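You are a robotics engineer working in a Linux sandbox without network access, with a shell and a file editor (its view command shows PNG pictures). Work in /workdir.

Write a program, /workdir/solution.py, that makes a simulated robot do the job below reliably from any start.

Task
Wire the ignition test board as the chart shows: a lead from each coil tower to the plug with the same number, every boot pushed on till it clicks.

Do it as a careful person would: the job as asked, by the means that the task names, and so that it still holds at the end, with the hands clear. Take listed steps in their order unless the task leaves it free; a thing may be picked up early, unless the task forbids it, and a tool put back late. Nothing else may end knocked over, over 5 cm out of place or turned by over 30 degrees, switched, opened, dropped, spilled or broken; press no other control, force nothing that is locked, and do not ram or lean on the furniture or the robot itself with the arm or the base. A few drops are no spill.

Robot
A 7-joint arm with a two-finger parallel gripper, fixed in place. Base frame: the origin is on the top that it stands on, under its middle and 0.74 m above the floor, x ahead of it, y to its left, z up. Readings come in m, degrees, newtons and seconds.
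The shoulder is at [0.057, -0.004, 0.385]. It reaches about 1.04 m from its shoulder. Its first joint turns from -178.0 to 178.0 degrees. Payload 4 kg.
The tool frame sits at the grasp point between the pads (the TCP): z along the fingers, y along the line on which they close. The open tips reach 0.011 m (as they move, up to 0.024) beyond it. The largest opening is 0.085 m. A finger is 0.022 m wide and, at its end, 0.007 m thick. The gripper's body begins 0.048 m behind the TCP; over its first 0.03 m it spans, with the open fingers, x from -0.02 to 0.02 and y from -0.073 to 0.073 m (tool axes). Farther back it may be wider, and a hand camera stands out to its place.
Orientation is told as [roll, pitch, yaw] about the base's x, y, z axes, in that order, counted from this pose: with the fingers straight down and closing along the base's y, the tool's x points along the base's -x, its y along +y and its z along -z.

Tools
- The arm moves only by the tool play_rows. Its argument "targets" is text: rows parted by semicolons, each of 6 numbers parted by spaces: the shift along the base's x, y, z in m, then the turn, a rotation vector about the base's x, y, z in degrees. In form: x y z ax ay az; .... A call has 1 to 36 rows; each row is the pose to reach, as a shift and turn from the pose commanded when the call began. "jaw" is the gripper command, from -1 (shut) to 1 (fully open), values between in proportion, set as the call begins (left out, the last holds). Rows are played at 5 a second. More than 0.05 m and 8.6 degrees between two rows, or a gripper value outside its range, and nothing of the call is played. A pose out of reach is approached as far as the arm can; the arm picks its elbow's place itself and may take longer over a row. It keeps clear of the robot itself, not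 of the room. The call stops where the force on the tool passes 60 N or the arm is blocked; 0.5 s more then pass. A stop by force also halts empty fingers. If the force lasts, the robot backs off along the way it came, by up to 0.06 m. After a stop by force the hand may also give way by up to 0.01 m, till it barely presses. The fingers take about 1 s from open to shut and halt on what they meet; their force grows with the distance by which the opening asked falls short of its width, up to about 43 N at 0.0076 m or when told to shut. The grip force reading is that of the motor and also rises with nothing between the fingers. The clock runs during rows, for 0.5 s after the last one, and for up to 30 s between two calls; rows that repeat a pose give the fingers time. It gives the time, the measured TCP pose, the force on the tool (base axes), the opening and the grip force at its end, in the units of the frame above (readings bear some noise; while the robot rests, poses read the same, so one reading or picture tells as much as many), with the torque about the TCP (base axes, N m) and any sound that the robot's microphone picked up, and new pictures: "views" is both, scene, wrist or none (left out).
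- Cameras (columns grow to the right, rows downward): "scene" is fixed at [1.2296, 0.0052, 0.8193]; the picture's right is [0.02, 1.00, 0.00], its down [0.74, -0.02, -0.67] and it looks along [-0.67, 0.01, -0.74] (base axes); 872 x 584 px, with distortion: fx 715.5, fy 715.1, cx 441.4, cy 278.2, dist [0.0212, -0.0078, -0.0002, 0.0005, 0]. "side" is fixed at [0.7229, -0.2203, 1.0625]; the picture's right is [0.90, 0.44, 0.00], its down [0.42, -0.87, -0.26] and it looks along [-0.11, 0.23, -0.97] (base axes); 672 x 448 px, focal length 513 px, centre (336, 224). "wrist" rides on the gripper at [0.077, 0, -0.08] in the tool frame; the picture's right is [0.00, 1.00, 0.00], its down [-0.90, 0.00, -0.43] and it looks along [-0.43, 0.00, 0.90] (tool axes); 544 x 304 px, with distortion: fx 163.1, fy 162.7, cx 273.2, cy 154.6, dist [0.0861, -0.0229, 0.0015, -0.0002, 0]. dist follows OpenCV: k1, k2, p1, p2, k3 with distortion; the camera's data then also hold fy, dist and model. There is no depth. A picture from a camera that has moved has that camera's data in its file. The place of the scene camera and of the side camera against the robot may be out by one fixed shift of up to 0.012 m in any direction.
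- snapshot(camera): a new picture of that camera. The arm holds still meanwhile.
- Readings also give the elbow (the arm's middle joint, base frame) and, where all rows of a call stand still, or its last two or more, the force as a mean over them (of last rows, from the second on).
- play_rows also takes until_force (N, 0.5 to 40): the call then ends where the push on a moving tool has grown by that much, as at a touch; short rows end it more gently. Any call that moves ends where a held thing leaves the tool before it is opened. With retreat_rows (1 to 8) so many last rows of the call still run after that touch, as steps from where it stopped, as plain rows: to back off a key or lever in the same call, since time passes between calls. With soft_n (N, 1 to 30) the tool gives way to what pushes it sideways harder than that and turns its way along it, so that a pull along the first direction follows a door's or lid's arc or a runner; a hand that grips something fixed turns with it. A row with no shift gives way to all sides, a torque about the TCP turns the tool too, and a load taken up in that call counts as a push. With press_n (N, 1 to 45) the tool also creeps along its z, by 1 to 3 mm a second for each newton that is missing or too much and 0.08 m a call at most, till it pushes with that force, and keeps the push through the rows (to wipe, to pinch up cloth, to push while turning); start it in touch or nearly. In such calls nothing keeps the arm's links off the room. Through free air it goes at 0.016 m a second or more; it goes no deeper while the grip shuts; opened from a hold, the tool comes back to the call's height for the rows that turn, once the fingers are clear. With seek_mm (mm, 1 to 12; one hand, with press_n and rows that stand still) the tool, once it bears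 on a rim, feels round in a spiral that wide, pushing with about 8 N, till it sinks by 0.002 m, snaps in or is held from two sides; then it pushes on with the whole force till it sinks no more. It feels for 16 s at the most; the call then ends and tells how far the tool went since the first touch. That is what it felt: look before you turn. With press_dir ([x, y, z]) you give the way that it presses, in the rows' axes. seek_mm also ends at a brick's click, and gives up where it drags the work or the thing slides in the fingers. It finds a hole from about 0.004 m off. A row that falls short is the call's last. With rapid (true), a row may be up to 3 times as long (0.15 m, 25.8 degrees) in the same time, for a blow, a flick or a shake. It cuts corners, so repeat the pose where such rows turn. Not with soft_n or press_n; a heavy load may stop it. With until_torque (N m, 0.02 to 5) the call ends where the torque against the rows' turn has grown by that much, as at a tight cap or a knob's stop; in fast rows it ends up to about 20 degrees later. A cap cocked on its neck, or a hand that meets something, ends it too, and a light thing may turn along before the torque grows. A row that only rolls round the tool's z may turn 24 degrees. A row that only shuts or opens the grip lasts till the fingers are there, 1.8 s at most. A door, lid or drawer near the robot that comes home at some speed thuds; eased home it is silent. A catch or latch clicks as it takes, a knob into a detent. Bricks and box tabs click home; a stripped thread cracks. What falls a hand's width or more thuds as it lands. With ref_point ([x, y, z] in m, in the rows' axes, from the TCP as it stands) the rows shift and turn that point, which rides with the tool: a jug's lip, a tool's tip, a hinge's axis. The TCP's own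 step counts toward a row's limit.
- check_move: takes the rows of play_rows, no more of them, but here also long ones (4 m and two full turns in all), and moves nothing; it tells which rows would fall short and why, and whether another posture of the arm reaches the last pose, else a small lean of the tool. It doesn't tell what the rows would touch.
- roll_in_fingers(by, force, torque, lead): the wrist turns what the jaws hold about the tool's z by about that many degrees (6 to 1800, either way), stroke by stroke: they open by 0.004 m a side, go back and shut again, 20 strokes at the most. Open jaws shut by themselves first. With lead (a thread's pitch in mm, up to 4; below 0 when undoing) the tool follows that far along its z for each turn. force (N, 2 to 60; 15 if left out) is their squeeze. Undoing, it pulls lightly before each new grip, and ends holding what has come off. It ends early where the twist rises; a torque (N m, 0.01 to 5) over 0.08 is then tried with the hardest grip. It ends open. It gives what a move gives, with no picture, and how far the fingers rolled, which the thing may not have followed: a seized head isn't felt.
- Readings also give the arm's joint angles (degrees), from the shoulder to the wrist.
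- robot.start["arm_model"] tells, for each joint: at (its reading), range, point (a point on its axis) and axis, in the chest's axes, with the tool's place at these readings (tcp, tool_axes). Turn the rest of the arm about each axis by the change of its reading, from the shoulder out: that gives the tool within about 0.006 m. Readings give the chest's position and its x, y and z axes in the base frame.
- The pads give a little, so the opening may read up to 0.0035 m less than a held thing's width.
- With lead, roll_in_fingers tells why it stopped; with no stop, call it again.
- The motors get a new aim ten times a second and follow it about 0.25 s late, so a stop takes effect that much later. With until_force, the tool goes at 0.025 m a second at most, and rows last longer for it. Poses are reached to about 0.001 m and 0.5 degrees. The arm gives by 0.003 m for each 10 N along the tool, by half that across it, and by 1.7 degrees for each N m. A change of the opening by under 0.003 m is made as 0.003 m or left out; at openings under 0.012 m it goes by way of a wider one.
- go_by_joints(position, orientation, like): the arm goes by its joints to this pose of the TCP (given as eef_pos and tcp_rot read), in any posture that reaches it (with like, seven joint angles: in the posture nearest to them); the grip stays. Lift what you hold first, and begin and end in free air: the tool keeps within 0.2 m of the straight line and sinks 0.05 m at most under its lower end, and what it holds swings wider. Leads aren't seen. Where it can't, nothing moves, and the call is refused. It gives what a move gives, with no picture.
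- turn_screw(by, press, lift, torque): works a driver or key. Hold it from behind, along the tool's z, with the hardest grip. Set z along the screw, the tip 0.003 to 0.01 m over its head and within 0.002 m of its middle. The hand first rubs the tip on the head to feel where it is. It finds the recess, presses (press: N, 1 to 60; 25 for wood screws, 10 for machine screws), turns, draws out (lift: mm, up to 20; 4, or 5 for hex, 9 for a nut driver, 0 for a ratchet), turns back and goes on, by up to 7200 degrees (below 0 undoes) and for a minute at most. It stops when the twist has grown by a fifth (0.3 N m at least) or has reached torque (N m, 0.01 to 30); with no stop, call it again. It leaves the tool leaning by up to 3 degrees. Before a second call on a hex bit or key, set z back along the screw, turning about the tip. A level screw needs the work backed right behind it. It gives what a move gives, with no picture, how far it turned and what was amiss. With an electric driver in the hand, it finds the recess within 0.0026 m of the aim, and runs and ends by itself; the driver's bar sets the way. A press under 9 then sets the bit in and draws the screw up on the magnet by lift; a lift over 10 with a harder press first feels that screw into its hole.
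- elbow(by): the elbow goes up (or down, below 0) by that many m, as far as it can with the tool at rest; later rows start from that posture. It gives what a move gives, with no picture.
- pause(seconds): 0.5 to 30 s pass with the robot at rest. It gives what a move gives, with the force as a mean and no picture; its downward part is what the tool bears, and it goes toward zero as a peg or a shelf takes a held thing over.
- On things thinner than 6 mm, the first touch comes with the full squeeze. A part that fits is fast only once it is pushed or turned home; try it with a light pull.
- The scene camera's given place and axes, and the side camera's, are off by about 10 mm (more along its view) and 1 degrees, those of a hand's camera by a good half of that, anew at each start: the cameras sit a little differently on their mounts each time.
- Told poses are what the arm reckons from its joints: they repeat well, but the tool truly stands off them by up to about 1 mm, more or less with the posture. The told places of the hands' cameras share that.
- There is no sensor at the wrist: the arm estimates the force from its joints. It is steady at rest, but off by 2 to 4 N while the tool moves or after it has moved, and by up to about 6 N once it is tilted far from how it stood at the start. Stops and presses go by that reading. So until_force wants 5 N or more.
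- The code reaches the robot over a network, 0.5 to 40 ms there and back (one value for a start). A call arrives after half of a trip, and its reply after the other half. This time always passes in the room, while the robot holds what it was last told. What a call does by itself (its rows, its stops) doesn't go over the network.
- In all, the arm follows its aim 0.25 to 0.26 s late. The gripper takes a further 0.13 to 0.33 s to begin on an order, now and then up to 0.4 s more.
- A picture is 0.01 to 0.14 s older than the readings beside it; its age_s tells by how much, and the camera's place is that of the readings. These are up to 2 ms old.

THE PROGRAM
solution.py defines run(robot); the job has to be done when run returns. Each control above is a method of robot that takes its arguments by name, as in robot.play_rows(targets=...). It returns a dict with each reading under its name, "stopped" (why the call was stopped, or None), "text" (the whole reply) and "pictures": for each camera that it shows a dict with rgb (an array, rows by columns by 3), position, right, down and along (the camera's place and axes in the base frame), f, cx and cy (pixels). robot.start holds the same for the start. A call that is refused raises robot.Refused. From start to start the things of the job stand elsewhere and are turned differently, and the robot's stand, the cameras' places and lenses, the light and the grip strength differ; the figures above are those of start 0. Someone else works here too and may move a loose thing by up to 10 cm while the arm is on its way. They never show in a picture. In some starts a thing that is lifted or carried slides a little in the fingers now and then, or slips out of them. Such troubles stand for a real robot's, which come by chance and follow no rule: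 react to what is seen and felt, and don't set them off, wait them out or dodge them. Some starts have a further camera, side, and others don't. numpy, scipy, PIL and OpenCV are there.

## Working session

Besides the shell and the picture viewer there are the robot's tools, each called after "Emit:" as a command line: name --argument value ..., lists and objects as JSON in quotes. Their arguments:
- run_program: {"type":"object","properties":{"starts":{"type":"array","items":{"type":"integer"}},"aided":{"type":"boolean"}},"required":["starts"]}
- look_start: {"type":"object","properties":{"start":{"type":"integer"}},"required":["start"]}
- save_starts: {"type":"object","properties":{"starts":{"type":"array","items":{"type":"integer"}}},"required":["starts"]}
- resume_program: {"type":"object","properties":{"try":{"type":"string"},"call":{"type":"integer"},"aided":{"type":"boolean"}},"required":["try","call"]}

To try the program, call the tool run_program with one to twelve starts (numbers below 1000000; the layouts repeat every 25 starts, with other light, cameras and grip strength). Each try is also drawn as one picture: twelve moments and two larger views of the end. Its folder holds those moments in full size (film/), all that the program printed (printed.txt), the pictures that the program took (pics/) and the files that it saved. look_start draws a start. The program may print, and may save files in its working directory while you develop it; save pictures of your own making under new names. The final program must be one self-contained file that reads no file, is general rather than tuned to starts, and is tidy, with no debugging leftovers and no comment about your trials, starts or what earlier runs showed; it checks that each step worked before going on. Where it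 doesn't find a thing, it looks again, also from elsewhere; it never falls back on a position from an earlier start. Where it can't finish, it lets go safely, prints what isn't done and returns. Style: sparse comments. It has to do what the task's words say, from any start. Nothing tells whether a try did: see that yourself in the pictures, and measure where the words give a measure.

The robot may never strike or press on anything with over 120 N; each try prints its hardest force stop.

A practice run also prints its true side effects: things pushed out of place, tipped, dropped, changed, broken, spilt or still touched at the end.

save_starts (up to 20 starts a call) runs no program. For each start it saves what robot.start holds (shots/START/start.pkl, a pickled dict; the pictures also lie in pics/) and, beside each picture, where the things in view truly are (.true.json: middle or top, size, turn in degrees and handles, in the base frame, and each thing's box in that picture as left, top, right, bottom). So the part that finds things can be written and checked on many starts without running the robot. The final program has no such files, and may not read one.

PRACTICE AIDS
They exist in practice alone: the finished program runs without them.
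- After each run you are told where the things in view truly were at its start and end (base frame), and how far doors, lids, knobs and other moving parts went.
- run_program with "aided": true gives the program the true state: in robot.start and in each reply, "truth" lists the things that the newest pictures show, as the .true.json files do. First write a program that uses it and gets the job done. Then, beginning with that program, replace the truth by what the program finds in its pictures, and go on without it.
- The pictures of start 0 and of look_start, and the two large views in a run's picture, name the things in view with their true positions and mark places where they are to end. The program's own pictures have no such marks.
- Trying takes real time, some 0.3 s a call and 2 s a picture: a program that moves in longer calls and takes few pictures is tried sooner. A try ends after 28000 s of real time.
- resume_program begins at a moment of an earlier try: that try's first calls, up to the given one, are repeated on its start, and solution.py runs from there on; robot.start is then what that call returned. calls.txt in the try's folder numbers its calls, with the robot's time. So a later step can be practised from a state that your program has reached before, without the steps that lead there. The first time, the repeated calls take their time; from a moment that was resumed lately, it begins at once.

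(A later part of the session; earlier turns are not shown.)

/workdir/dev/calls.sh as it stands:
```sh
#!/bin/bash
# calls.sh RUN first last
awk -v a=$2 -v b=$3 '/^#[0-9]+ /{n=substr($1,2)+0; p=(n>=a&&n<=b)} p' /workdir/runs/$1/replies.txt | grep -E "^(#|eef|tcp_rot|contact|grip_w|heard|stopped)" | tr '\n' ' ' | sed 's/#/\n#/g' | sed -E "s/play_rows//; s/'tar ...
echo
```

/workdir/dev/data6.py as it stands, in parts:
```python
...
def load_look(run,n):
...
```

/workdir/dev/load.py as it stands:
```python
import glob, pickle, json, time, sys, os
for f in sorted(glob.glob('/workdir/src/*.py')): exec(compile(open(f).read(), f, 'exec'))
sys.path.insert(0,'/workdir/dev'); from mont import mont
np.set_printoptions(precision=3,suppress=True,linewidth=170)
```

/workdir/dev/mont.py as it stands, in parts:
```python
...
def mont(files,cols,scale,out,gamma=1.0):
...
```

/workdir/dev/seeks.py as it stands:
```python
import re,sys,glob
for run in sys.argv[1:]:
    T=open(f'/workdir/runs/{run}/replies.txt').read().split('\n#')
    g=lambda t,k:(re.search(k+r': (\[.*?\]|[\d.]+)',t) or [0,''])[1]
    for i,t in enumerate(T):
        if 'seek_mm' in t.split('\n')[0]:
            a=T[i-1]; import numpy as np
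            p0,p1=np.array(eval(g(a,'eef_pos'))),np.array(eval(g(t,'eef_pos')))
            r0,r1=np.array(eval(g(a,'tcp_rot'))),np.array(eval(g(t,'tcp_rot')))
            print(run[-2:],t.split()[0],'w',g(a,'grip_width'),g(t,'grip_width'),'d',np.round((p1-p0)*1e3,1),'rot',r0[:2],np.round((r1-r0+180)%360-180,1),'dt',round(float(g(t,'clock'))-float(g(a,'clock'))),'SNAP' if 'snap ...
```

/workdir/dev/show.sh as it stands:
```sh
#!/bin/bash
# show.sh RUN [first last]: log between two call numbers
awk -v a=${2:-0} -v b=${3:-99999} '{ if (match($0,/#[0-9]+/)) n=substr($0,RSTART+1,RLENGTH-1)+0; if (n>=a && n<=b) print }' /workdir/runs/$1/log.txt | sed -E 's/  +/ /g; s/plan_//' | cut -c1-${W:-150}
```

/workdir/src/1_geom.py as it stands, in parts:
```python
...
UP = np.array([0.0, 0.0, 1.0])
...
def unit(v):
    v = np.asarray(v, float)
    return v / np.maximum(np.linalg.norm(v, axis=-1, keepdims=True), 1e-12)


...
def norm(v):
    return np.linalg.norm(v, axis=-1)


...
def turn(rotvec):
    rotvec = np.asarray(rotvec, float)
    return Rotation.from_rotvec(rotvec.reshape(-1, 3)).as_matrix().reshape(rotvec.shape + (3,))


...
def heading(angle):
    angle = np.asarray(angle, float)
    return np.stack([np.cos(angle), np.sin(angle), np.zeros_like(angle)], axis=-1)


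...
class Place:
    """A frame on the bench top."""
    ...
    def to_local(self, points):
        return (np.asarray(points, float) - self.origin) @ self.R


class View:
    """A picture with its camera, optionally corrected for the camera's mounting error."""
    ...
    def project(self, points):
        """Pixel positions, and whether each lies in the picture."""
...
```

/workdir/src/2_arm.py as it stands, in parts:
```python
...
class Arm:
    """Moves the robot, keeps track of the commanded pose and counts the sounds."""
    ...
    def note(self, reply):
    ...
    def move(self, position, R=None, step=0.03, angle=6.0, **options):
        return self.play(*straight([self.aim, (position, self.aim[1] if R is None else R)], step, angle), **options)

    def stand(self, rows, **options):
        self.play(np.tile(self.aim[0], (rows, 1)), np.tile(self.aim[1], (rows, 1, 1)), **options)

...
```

View /workdir/view/a.png

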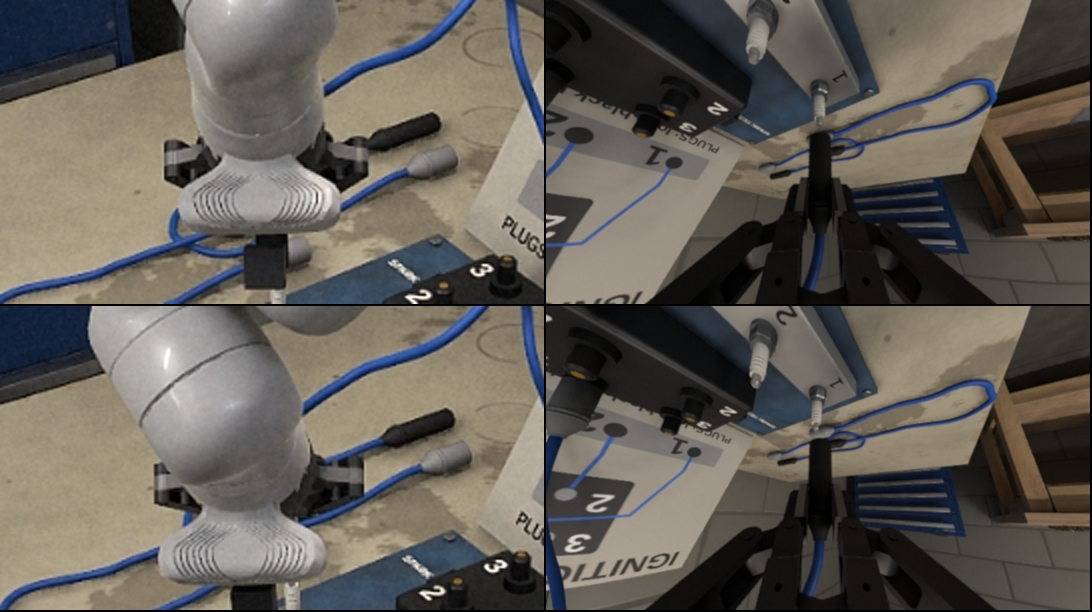

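```bash
cd /workdir && cat > dev/e9.py <<'E'
np.set_printoptions(precision=1,suppress=True,linewidth=200)
def run(robot):
    arm=Arm.__new__(Arm); arm.robot=robot; arm.clicks=arm.pops=0; arm.note(robot.start)
    def rep(tag):
        r=robot.play_rows(targets='0 0 0 0 0 0',views='wrist'); t=min([x for x in r['truth'] if 'boot' in x['name']],key=lambda x:norm(x['centre']-arm.position))
        print(tag,arm.position*1e3,'dip %.1f'%np.degrees(np.arcsin(-arm.R[2,2])),arm.force,'boot',np.array(t['centre'])*1e3,t['tilt'],t['yaw'],'CLICK' if arm.clicks else '')
    rep('start')
    arm.stand(3, press_n=26, press_dir=[0, 0, -1], seek_mm=7); rep('seek')
    for by in (-4,-4,-4):
        mouth=np.array([.025,0,.053]); m=arm.position+arm.R@mouth; R=turn(np.radians(by)*unit(np.cross(UP,arm.R[:,2])))@arm.R
        arm.move(m-R@mouth,R,0.003,2.0); rep(f'pitch {by}')
        arm.move(arm.position-.02*UP,None,.003,until_force=22); rep('push')
        if arm.clicks: break
E
cat src/1_geom.py src/2_arm.py dev/e9.py > solution.py; python3 - <<'E'
import pickle,numpy as np
for n in (150,193):
    r=pickle.load(open(f'/workdir/runs/017_start6/spy{n:04d}.pkl','rb')); print(r['grip'],r['p'],[x for x in r['truth'] if 'long' in x['name'] and x['centre'][2]>.05])
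print(pickle.load(open('/workdir/runs/017_start6/look08.pkl','rb'))['seats']['black',1])
E
```

```text
('black', array([ 2.70891049e-02, -2.95587499e-17,  4.86724732e-02]), array([ 6.15661475e-01, -9.94259000e-18,  7.88010754e-01]), array([ 0.68083648,  0.50350229, -0.53192775])) [ 0.6485 -0.2014  0.1497] [{'name': 'long plug boot', 'centre': [0.649, -0.21, 0.127], 'size': [0.019, 0.018, 0.075], 'yaw': -42.0, 'tilt': 4, 'foot_top_z': [0.089, 0.166]}]
('black', array([ 2.70891049e-02, -2.95587499e-17,  4.86724732e-02]), array([ 6.15661475e-01, -9.94259000e-18,  7.88010754e-01]), array([ 0.68083648,  0.50350229, -0.53192775])) [ 0.6504 -0.1718  0.1598] [{'name': 'long plug boot', 'centre': [0.651, -0.184, 0.139], 'size': [0.019, 0.018, 0.075], 'yaw': -42.0, 'tilt': 2, 'foot_top_z': [0.101, 0.177]}]
[ 0.65015158 -0.20817775  0.046     ]
```

Emit:
resume_program --try "017_start6" --call 152 --aided true

```text
start 6: the program ran to its end; ended at 265 s after 7 calls; force stops 0; side effects: ht plug is still touched; picture: runs/021_start6/film.png
truly, at the start (base frame, m): ignition lead middle [0.699, -0.418, 0.005]; long plug boot middle [0.614, -0.543, 0.009], turned 134.0 degrees; short coil boot middle [0.582, -0.491, 0.011], turned 134.0 degrees; ignition lead middle [0.8, -0.265, 0.005]; long plug boot middle [0.707, -0.384, 0.01], turned 130.0 degrees; short coil boot middle [0.679, -0.33, 0.011], turned 131.0 degrees; ignition lead middle [0.466, 0.092, 0.005]; long plug boot middle [0.391, -0.039, 0.009], turned 139.0 degrees; short coil boot middle [0.355, 0.01, 0.011], turned 139.0 degrees; ignition lead middle [0.282, 0.118, 0.005]; long plug boot middle [0.195, -0.005, 0.009], turned 133.0 degrees; short coil boot middle [0.164, 0.047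, 0.011], turned 133.0 degrees
truly, at the end (base frame, m): ignition lead middle [0.699, -0.418, 0.005]; long plug boot middle [0.614, -0.543, 0.009], turned 134.0 degrees; short coil boot middle [0.582, -0.491, 0.011], turned 134.0 degrees; ignition lead middle [0.8, -0.265, 0.005]; long plug boot middle [0.707, -0.384, 0.01], turned 130.0 degrees; short coil boot middle [0.679, -0.33, 0.011], turned 131.0 degrees; ignition lead middle [0.539, -0.206, 0.21]; long plug boot middle [0.648, -0.206, 0.084], turned -44.0 degrees; short coil boot middle [0.449, -0.216, 0.084], turned -64.0 degrees; ignition lead middle [0.282, 0.118, 0.005]; long plug boot middle [0.195, -0.005, 0.009], turned 133.0 degrees; short coil boot middle [0.164, 0.047, 0.011], turned 133.0 degrees; wiring chart middle [0.329, -0.314, 0.133], turned 132.0 degrees
start [ 647.7 -197.   106.8] dip 48.8 [-3.1  1.   4.9] boot [ 649. -208.   84.] 1 -42.0 CLICK
seek [ 647.4 -197.1  106.8] dip 48.8 [-0.9  4.4 12.2] boot [ 648. -208.   84.] 1 -44.0 CLICK
pitch -4 [ 646.6 -194.1  105.9] dip 45.5 [ 0.   2.4 11.7] boot [ 648. -206.   84.] 2 -44.0 CLICK
push [ 646.7 -194.1  105.9] dip 45.3 [ 2.5 -0.3  1.8] boot [ 648. -206.   84.] 2 -44.0 CLICK
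```

```bash
cd /workdir && W=100 dev/calls.sh 017_start6 153 168; python3 dev/seeks.py 017_start{6,7,8,9,10,11,13} | awk '{print $1,$2,$4,$0}' | sed -E 's/^([^ ]+ [^ ]+ [^ ]+) .* d (\[[^]]*\]) rot \[[^]]*\] (\[[^]]*\]) dt/\1 \2 \3/' | awk 'NR%1==0' | grep -E -- "----|dt 1[0-9]" 
```

```text
#153  {3,seek} [0.6481,-0.1994,0.1157] [-0.4,-38.0,-77.9] F[-3.1,3.1,3.0] w0.0181 stopped in row 3: 
#154  {2} [0.6487,-0.2029,0.116] [-0.4,-34.3,-78.0] F[-4.1,5.5,2.9] w0.0181 
#155  {10,uf32} [0.6489,-0.2025,0.116] [-0.7,-34.5,-78.1] F[-2.9,3.8,1.4] w0.0181 stopped in row 8: 
#156  {2} [0.6492,-0.2047,0.1167] [-0.5,-30.4,-77.8] F[-6.1,6.1,1.7] w0.0181 
#157  {10,uf32} [0.6495,-0.2043,0.1168] [-0.8,-30.6,-77.8] F[-5.1,4.4,0.9] w0.0181 stopped in row 8:
#158  {2} [0.6498,-0.2074,0.1173] [-0.4,-25.7,-77.8] F[-6.6,8.2,5.9] w0.0181 
#159  {10,uf32} [0.65,-0.206,0.1171] [-0.8,-26.6,-77.6] F[-4.3,3.2,2.4] w0.0181 stopped in row 9: th
#160  {8} [0.6471,-0.1914,0.115] [-1.3,-41.9,-77.4] F[-2.6,0.2,2.5] w0.0181 
#161  {10,uf32} [0.6477,-0.1927,0.1145] [-1.4,-41.9,-77.4] F[-2.0,-0.6,2.1] w0.0181 stopped in row 8
#162  {3} [0.6466,-0.1895,0.1138] [-1.3,-45.9,-77.4] F[-1.6,-2.1,3.9] w0.0181 
#163  {10,uf32} [0.6468,-0.1899,0.1136] [-1.5,-46.3,-77.4] F[-0.4,-2.0,2.5] w0.0181 stopped in row 8
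#164  {10} [0.6466,-0.1882,0.1588] [-1.6,-46.4,-77.2] F[-1.0,1.4,2.3] w0.0181 
#165  {2} [0.6508,-0.2074,0.1607] [-0.1,-35.3,-77.8] F[-2.5,2.3,0.9] w0.0181 
#166  {5,uf12} [0.6506,-0.21,0.1405] [-0.1,-35.5,-77.9] F[-1.5,0.1,2.7] w0.0181 
#167  {3,seek} [0.646,-0.2134,0.1066] [-1.9,-36.4,-77.3] F[-1.9,0.5,4.6] w0.0181 stopped in row 3: i
#168  {3} [0.6468,-0.2175,0.1065] [-1.7,-32.6,-77.6] F[-1.8,2.1,2.0] w0.0181 

t6 153 0.0181 [ -0.7   3.2 -24.6] [-0.5 -2.6 -0.3] 10 ---- 43.7
t6 167 0.0181 [ -4.6  -3.4 -33.9] [-1.8 -0.9  0.6] 8 ---- 44.4
t6 181 0.0181 [  4.4  12.9 -49.7] [-1.4 -2.3 -0.7] 10 ---- 43.6
t8 154 0.0207 [  2.5   0.2 -21.5] [-1.3 -9.2 -2.1] 14 ---- 24.7
11 839 0.0221 [ -1.2   2.8 -19.5] [-0.2 -9.  -0.2] 5 ---- 34.6
```

```bash
cd /workdir && W=125 dev/show.sh 017_start11 160 330 | grep -v "uf32"; echo ...; W=125 dev/show.sh 017_start11 440 760 | grep -v "uf32";  W=100 dev/calls.sh 017_start11 213 220
```

```text
 L7 #183 t310 n6: g[-23 -18 1]8
START 3 #183 t310 sb0 mv1
 L8 #191 t320 n4: b[-26 -24 1]11P g[-23 -18 1]7P
 fitting g[-23 -18 1] 2.8 at [-24 -17 3] (2.0) h-108 dip45 s158 spot[-27 3 0]
 spy #213 in hand 1 -0 3 tilt 1
 ! #219 play thud [-7 -9 20] [ 2 -4 -2] 0.0331
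 L9 #235 t410 n6: 
FINISH black 3 #235 t410 sb0 mv0
 L10 #252 t436 n6: b[22 -2 1]10 g[28 -3 2]8
 L11 #267 t463 n6: b[22 -2 1]10 g[28 -3 2]8
 L12 #283 t487 n6: b[22 -2 1]10 g[28 -3 2]8
FINISH black 3 #283 t487 sb1 mv0
 L13 #297 t510 n6: b[22 -2 1]10 g[28 -3 2]8
 shift g[-3 3 8] 1.1 at [2 -20 9] mid[-17 -10 33] to[-14 -3 8] way19
 L14 #330 t570 n6: b[22 -2 1]8 b[-12 -6 4]8S g[28 -3 2]8
...
 L20 #458 t798 n6: b[-23 -14 1]10P g[-21 -8 1]9P b[30 6 1]11P g[36 5 1]8P
START 2 #458 t798 sb0 mv1
 L21 #469 t817 n4: b[-23 -14 1]10P g[-21 -8 1]8P b[30 6 1]11P g[36 5 1]8P
 fitting g[-21 -8 1] 3.7 at [-22 -9 3] (2.4) h-108 dip35 s158 spot[-27 1 0]
REFUSED 487 go_by_joints it found no way there; nothing moved
 run FAILED #490 t860 [-22 -9 10]->[-4 -5 14] w0.0144
 put_back #490 t860 w0.0144 at [-22 -9 10]
 L22 #520 t914 n6: b[-23 -15 1]10P g[-21 -8 1]9P b[30 6 1]11P g[36 5 1]8P
 L23 #535 t934 n6: b[-23 -16 1]10P g[-21 -8 1]8P b[30 6 1]11P g[36 5 1]8P
START 2 #535 t934 sb1 mv1
 L24 #545 t950 n4: b[-23 -15 1]9P g[-21 -9 1]7P b[30 6 1]11P g[36 5 1]8P
 fitting g[-21 -9 1] 3.5 at [-21 -9 3] (2.7) h-108 dip25 s158 spot[-27 1 0]
 spy #562 in hand -0 1 3 tilt 1
 L25 #588 t1036 n6: b[30 6 1]11P g[36 5 1]8P
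FINISH black 2 #588 t1036 sb0 mv0
 L26 #609 t1077 n6: b[30 6 1]11P g[36 5 1]8P
 L27 #626 t1102 n6: b[30 6 1]11P g[36 5 1]8P
 L28 #638 t1120 n6: b[30 6 1]11P g[36 5 1]8P
FINISH black 2 #638 t1120 sb1 mv0
 L29 #652 t1143 n6: b[30 6 1]11P g[36 5 1]8P
 shift g[-3 -3 8] 2.4 at [-3 -27 6] mid[-10 -5 33] to[-20 -3 11] way-91
 L30 #686 t1206 n6: b[-17 -10 3]10S b[30 6 1]11P g[36 5 1]8P
 L31 #701 t1230 n6: b[-17 -10 3]10S b[30 6 1]11P g[36 5 1]8P
FINISH black 2 #701 t1230 sb1 mv1
 L32 #709 t1240 n4: b[-17 -10 3]11S b[30 6 1]11P g[36 5 1]8P
 fitting b[-17 -10 3] 0.5 at [-17 -11 4] (0.3) h-120 dip45 mid[-12 -17 20]
 spy #723 in hand 0 0 1 tilt 1
 L33 #748 t1311 n6: b[30 6 1]11P g[36 5 1]8P
START 1 #748 t1311 sb0 mv0

#213  {1,'views': 'both'} [0.2305,0.4151,0.1492] [0.2,-44.8,161.7] F[-1.4,-3.5,-2.6] w0.0144 
#214  {1} [0.228,0.4153,0.1425] [0.3,-42.8,161.7] F[1.5,-4.0,-2.0] w0.0144 
#215  {4,uf12} [0.2288,0.4148,0.1225] [-0.3,-42.2,162.2] F[-0.8,-3.8,-1.2] w0.0211 
#216  {3,seek} [0.2323,0.4144,0.0989] [0.3,-45.3,162.3] F[-0.1,-2.7,1.4] w0.0211 heard: snap stopped
#217  {1} [0.2323,0.4144,0.0989] [0.3,-45.3,162.3] F[-0.7,-2.5,0.7] w0.0211 
#218  {6,'jaw': -0.22352941176470587} [0.2322,0.4144,0.0989] [0.3,-45.3,162.3] F[-0.6,-2.7,0.5] w0.0
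#219  {10} [0.328,0.3841,0.1979] [0.3,-45.2,162.2] F[1.7,-3.6,-2.5] w0.0331 heard: thud 
#220  {7} [0.2815,0.1734,0.2808] [22.3,-40.7,109.8] F[0.5,-3.3,-0.2] w0.0331 
```

```bash
cd /workdir && cat > /tmp/a.py <<'E'
exec(open('/workdir/dev/data6.py').read())
ims=[]
for n in (213,562):
    r=pickle.load(open(f'/workdir/runs/017_start11/spy{n:04d}.pkl','rb')); b=Place(*r['board'])
    v=View(r['pics']['scene']); u=v.project(r['p'])[0].astype(int); x=np.clip(u[0]-170,0,872-300); y=np.clip(u[1]-140,0,584-240)
    ims.append(cv2.resize(v.rgb[y:y+240,x:x+300],None,fx=1.8,fy=1.8,interpolation=cv2.INTER_CUBIC))
    print(n,[(x['name'][:4],np.round(b.to_local(x['centre'])*100).astype(int).tolist()) for x in r['truth'] if 'boot' in x['name'] and abs(b.to_local(x['centre'])[2]-.084)>.003])
for n in (9,10,13,25,29):
    L=load_look('017_start11',n); print(n,[(x['name'][:4],np.round(L['board'].to_local(x['centre'])*100).astype(int).tolist()) for x in L['truth'] if 'long' in x['name'] and abs(x['centre'][2]-.084)>.003])
mont(ims,2,1.0,'/workdir/view/a.png')
E
python3 /tmp/a.py
```

```text
213 [('long', [-14, -11, 5]), ('shor', [-3, 3, 13]), ('long', [22, -2, 1]), ('shor', [28, -3, 1]), ('long', [30, 6, 1]), ('shor', [36, 5, 1])]
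562 [('long', [-16, -15, 3]), ('shor', [-3, -3, 13]), ('long', [30, 6, 1]), ('shor', [36, 5, 1])]
9 [('long', [-5, -29, 1]), ('long', [22, -2, 1]), ('long', [30, 6, 1])]
10 [('long', [-5, -29, 1]), ('long', [22, -2, 1]), ('long', [30, 6, 1])]
13 [('long', [-5, -29, 1]), ('long', [22, -2, 1]), ('long', [30, 6, 1])]
25 [('long', [-8, -32, -6]), ('long', [30, 6, 1])]
29 [('long', [-8, -32, -6]), ('long', [30, 6, 1])]
```

View /workdir/view/a.png

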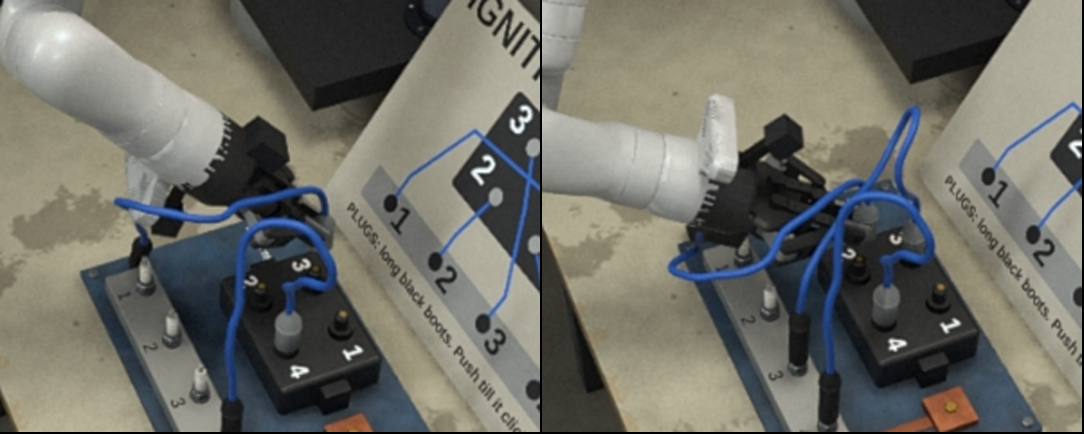

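```bash
cd /workdir && cat > dev/landing.py <<'E'
exec(open('/workdir/dev/data6.py').read())
import re
rows=[]
for run in sys.argv[1:]:
    lines=open(f'/workdir/runs/{run}/log.txt').read().split('\n'); pend=None
    for k,l in enumerate(lines):
        m=re.search(r'plan_fitting g.* at \[(.*?)\].* h(-?\d+) dip(\d+) s(-?\d+) spot\[(.*?)\]',l)
        if m: pend=m; lastL=[int(x[1]) for x in map(lambda s:re.match(r' L(\d+)',s),lines[:k]) if x][-1]
        m=re.search(r'spy #(\d+) in hand.*tilt (\d+)',l)
        if m and pend:
            r=pickle.load(open(f'/workdir/runs/{run}/spy{int(m[1]):04d}.pkl','rb')); b=Place(*r['board'])
            L=pickle.load(open(f'/workdir/runs/{run}/look{lastL:02d}.pkl','rb')); sg=np.sign(b.to_local(L['after']['shoulder'])[0]); M=np.array([sg,1,1])
            T=[b.to_local(x['centre']) for x in r['truth'] if 'long' in x['name'] and x['tilt']<80 and abs(x['centre'][2]-.084)>.003]
            spot=np.array(pend[5].split(),float)/100; seat=b.to_local(r['p']+r['R']@r['grip'][1])
            a=lambda v:int(np.degrees(np.arctan2(v[1],v[0]*sg)))
            h=a(heading(np.radians(int(pend[2])))); s=a(heading(np.radians(int(pend[4])))); sp=a(spot-seat)
            g=min([x for x in L['after']['loose'] if x[0]=='grey'],key=lambda x:norm(b.to_local(x[1])-np.array(pend[1].split(),float)/100))
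            side=int(np.sign(r['grip'][2][0]))
            got=(a(T[0]-seat),int(norm((T[0]-seat)[:2])*100),int(T[0][2]*100)) if T else None
            wrap=lambda x:(x+180)%360-180
            toward=np.sign(wrap(h-sp))
            rows.append((abs(wrap(h-sp)),f"{run[1:3]}_{run[9:]:2} #{m[1]:3} axis0 {a(g[2]@b.R):4} h {h:4} dip {pend[3]} side {side:2} s {s:4} spot {sp:4} {norm((spot-seat)[:2])*100:.0f} | h-sp {abs(wrap(h-sp)):3} s-sp {int(toward*wrap(s-sp)):3} | err(to hand) {int(toward*wrap(got[0]-sp)) if got else None} r{got and got[1]} z{got and got[2]} tilt {m[2]}")); pend=None
for r in sorted(rows): print(r[1])
E
python3 dev/landing.py 015_start{0,1,2,3,5,12} 017_start{4,6,7,8,9,10,11,13}
```

```text
17_10 #523 axis0   21 h  -32 dip 15 side -1 s   72 spot   34 24 | h-sp  66 s-sp -38 | err(to hand) -23 r11 z4 tilt 0
17_6  #608 axis0   13 h  -56 dip 52 side  1 s   48 spot   14 24 | h-sp  70 s-sp -34 | err(to hand) -12 r17 z2 tilt 0
17_11 #213 axis0 -150 h  -72 dip 45 side  1 s   22 spot    0 24 | h-sp  72 s-sp -22 | err(to hand) 51 r17 z4 tilt 1
15_5  #187 axis0 -176 h  -73 dip 45 side  1 s   22 spot    0 20 | h-sp  73 s-sp -22 | err(to hand) 14 r17 z3 tilt 3
15_5  #342 axis0 -168 h  -73 dip 35 side  1 s   22 spot    0 22 | h-sp  73 s-sp -22 | err(to hand) 10 r19 z3 tilt 3
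15_3  #305 axis0 -167 h  -70 dip 45 side  1 s   36 spot    5 20 | h-sp  75 s-sp -31 | err(to hand) 59 r21 z3 tilt 3
17_8  #522 axis0  -66 h  -32 dip 25 side  1 s   83 spot   44 20 | h-sp  76 s-sp -39 | err(to hand) -8 r14 z3 tilt 3
15_1  #191 axis0  -25 h  -81 dip 45 side  1 s   24 spot   -4 30 | h-sp  77 s-sp -28 | err(to hand) 6 r25 z3 tilt 1
15_12 #430 axis0   32 h  -33 dip 25 side  1 s   82 spot   44 20 | h-sp  77 s-sp -38 | err(to hand) -23 r15 z3 tilt 1
15_1  #545 axis0  -43 h  -33 dip 35 side  1 s   72 spot   45 20 | h-sp  78 s-sp -27 | err(to hand) -8 r14 z3 tilt 2
17_11 #562 axis0 -160 h  -72 dip 25 side -1 s   22 spot    9 24 | h-sp  81 s-sp -13 | err(to hand) 52 r17 z3 tilt 1
17_9  #321 axis0  134 h  -70 dip 52 side  1 s   58 spot   14 20 | h-sp  84 s-sp -44 | err(to hand) 129 r5 z5 tilt 3
17_6  #296 axis0   88 h  -80 dip 35 side  1 s   24 spot    5 30 | h-sp  85 s-sp -19 | err(to hand) -18 r23 z2 tilt 1
15_12 #178 axis0  100 h  -81 dip 35 side  1 s   24 spot    5 30 | h-sp  86 s-sp -19 | err(to hand) 1 r24 z3 tilt 1
17_13 #322 axis0  155 h  -82 dip 45 side  1 s   25 spot    4 24 | h-sp  86 s-sp -21 | err(to hand) 5 r22 z3 tilt 1
15_12 #335 axis0   92 h   86 dip 52 side  1 s   18 spot   -5 30 | h-sp  91 s-sp  23 | err(to hand) 30 r18 z3 tilt 1
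15_2  #149 axis0   86 h -128 dip 52 side  1 s  -35 spot  -35 26 | h-sp  93 s-sp   0 | err(to hand) 4 r21 z3 tilt 1
17_4  #306 axis0   60 h  -81 dip 52 side  1 s   25 spot   14 24 | h-sp  95 s-sp -11 | err(to hand) -54 r13 z3 tilt 1
15_2  #276 axis0  -33 h  135 dip 45 side  1 s   29 spot   35 26 | h-sp 100 s-sp  -6 | err(to hand) -96 r16 z2 tilt 2
15_2  #358 axis0  -17 h  135 dip 52 side  1 s   29 spot   35 26 | h-sp 100 s-sp  -6 | err(to hand) -94 r15 z3 tilt 3
17_10 #64  axis0   75 h -104 dip 45 side  1 s    0 spot   -4 24 | h-sp 100 s-sp  -4 | err(to hand) 3 r21 z3 tilt 0
17_6  #58  axis0   91 h -104 dip 45 side  1 s    0 spot   -4 24 | h-sp 100 s-sp  -4 | err(to hand) 1 r20 z3 tilt 2
15_12 #72  axis0  102 h -105 dip 45 side  1 s    0 spot   -4 24 | h-sp 101 s-sp  -4 | err(to hand) -2 r19 z3 tilt 1
17_7  #56  axis0   93 h -117 dip 52 side  1 s  -12 spot  -15 26 | h-sp 102 s-sp  -3 | err(to hand) -5 r22 z3 tilt 5
17_8  #151 axis0   82 h  -56 dip 45 side  1 s   59 spot   46 26 | h-sp 102 s-sp -13 | err(to hand) -19 r18 z3 tilt 21
15_2  #66  axis0   86 h -128 dip 45 side  1 s  -23 spot  -24 26 | h-sp 104 s-sp  -1 | err(to hand) 11 r22 z3 tilt 5
17_7  #147 axis0   77 h  -69 dip 35 side  1 s   35 spot   35 26 | h-sp 104 s-sp   0 | err(to hand) 3 r22 z3 tilt 1
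17_8  #56  axis0   78 h -140 dip 52 side  1 s  -35 spot  -35 26 | h-sp 105 s-sp   0 | err(to hand) 0 r22 z3 tilt 3
17_13 #475 axis0   11 h  111 dip 52 side  1 s    6 spot    4 24 | h-sp 107 s-sp   2 | err(to hand) 3 r20 z3 tilt 1
17_13 #57  axis0   95 h  111 dip 45 side  1 s    6 spot    4 26 | h-sp 107 s-sp   2 | err(to hand) -12 r23 z3 tilt 0
17_4  #463 axis0   23 h  112 dip 52 side  1 s    6 spot    5 24 | h-sp 107 s-sp   1 | err(to hand) -19 r20 z3 tilt 17
17_4  #57  axis0   93 h  124 dip 45 side  1 s   18 spot   15 26 | h-sp 109 s-sp   3 | err(to hand) -15 r21 z3 tilt 1
17_7  #480 axis0  103 h   86 dip 52 side  1 s    5 spot  -24 26 | h-sp 110 s-sp  29 | err(to hand) 42 r15 z3 tilt 4
15_0  #64  axis0   61 h  135 dip 45 side  1 s   29 spot   24 26 | h-sp 111 s-sp   5 | err(to hand) -3 r21 z3 tilt 5
15_2  #628 axis0    0 h  135 dip 45 side  1 s   29 spot   24 24 | h-sp 111 s-sp   5 | err(to hand) -11 r16 z3 tilt 1
17_11 #77  axis0  121 h  133 dip 45 side  1 s   27 spot   20 26 | h-sp 113 s-sp   7 | err(to hand) 5 r20 z3 tilt 1
15_0  #340 axis0   99 h  -70 dip 35 side  1 s   48 spot   44 23 | h-sp 114 s-sp  -4 | err(to hand) -10 r13 z2 tilt 3
17_4  #570 axis0   17 h  112 dip 52 side  1 s   -6 spot   -3 26 | h-sp 115 s-sp  -3 | err(to hand) -18 r20 z3 tilt 4
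15_1  #73  axis0   87 h -141 dip 45 side  1 s  -24 spot  -24 26 | h-sp 117 s-sp   0 | err(to hand) -58 r15 z3 tilt 2
17_10 #165 axis0   86 h  123 dip 45 side  1 s   18 spot    5 30 | h-sp 118 s-sp  13 | err(to hand) -34 r21 z3 tilt 1
15_0  #150 axis0   58 h  147 dip 45 side  1 s   42 spot   24 20 | h-sp 123 s-sp  18 | err(to hand) -4 r17 z3 tilt 1
17_8  #334 axis0 -165 h  159 dip 45 side  1 s   43 spot   36 22 | h-sp 123 s-sp   7 | err(to hand) -16 r19 z3 tilt 9
17_13 #148 axis0  119 h  123 dip 45 side  1 s   18 spot   -4 24 | h-sp 127 s-sp  22 | err(to hand) -4 r18 z3 tilt 1
17_7  #385 axis0   76 h  122 dip 45 side  1 s   17 spot   -5 30 | h-sp 127 s-sp  22 | err(to hand) -14 r24 z2 tilt 3
17_4  #143 axis0   96 h  124 dip 52 side  1 s   18 spot   -4 24 | h-sp 128 s-sp  22 | err(to hand) -17 r22 z3 tilt 0
17_10 #362 axis0   77 h  147 dip 45 side  1 s   42 spot   16 26 | h-sp 131 s-sp  26 | err(to hand) 21 r21 z3 tilt 2
15_0  #505 axis0    4 h  147 dip 52 side  1 s   42 spot   15 24 | h-sp 132 s-sp  27 | err(to hand) 10 r15 z3 tilt 1
15_1  #388 axis0 -178 h  146 dip 45 side  1 s   29 spot   14 24 | h-sp 132 s-sp  15 | err(to hand) -10 r19 z3 tilt 1
15_5  #59  axis0   92 h  132 dip 45 side  1 s   27 spot    0 26 | h-sp 132 s-sp  27 | err(to hand) -12 r22 z3 tilt 1
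17_9  #60  axis0   99 h  147 dip 45 side  1 s   31 spot   14 24 | h-sp 133 s-sp  17 | err(to hand) 5 r25 z2 tilt 1
15_3  #58  axis0  103 h  135 dip 35 side  1 s   29 spot   -5 24 | h-sp 140 s-sp  34 | err(to hand) -18 r23 z3 tilt 0
15_5  #496 axis0    5 h  144 dip 52 side  1 s   39 spot    0 24 | h-sp 144 s-sp  39 | err(to hand) -10 r26 z3 tilt 7
17_11 #836 axis0   24 h  145 dip 52 side  1 s   39 spot    0 26 | h-sp 145 s-sp  39 | err(to hand) 4 r19 z3 tilt 12
15_3  #147 axis0   40 h  135 dip 52 side  1 s   29 spot  -15 22 | h-sp 150 s-sp  44 | err(to hand) -1 r20 z3 tilt 7
15_3  #476 axis0   -3 h  135 dip 52 side  1 s   29 spot  -15 26 | h-sp 150 s-sp  44 | err(to hand) -8 r27 z3 tilt 1
17_6  #455 axis0  178 h  147 dip 52 side  1 s   31 spot   -5 30 | h-sp 152 s-sp  36 | err(to hand) 4 r19 z3 tilt 1
17_9  #579 axis0  144 h  159 dip 52 side  1 s   43 spot   -3 24 | h-sp 162 s-sp  46 | err(to hand) 43 r5 z4 tilt 3
17_9  #155 axis0  104 h  159 dip 52 side  1 s   43 spot   -5 20 | h-sp 164 s-sp  48 | err(to hand) -8 r19 z3 tilt 2
```

```bash
cd /workdir && ls && wc -l src/*.py
```

```text
bak
build.sh
dev
pics
runs
shots
solution.py
src
start0
view
  157 src/1_geom.py
  230 src/2_arm.py
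  174 src/3_board.py
  228 src/4_leads.py
  273 src/5_world.py
  398 src/6_plan.py
  299 src/7_job.py
 1759 total
```

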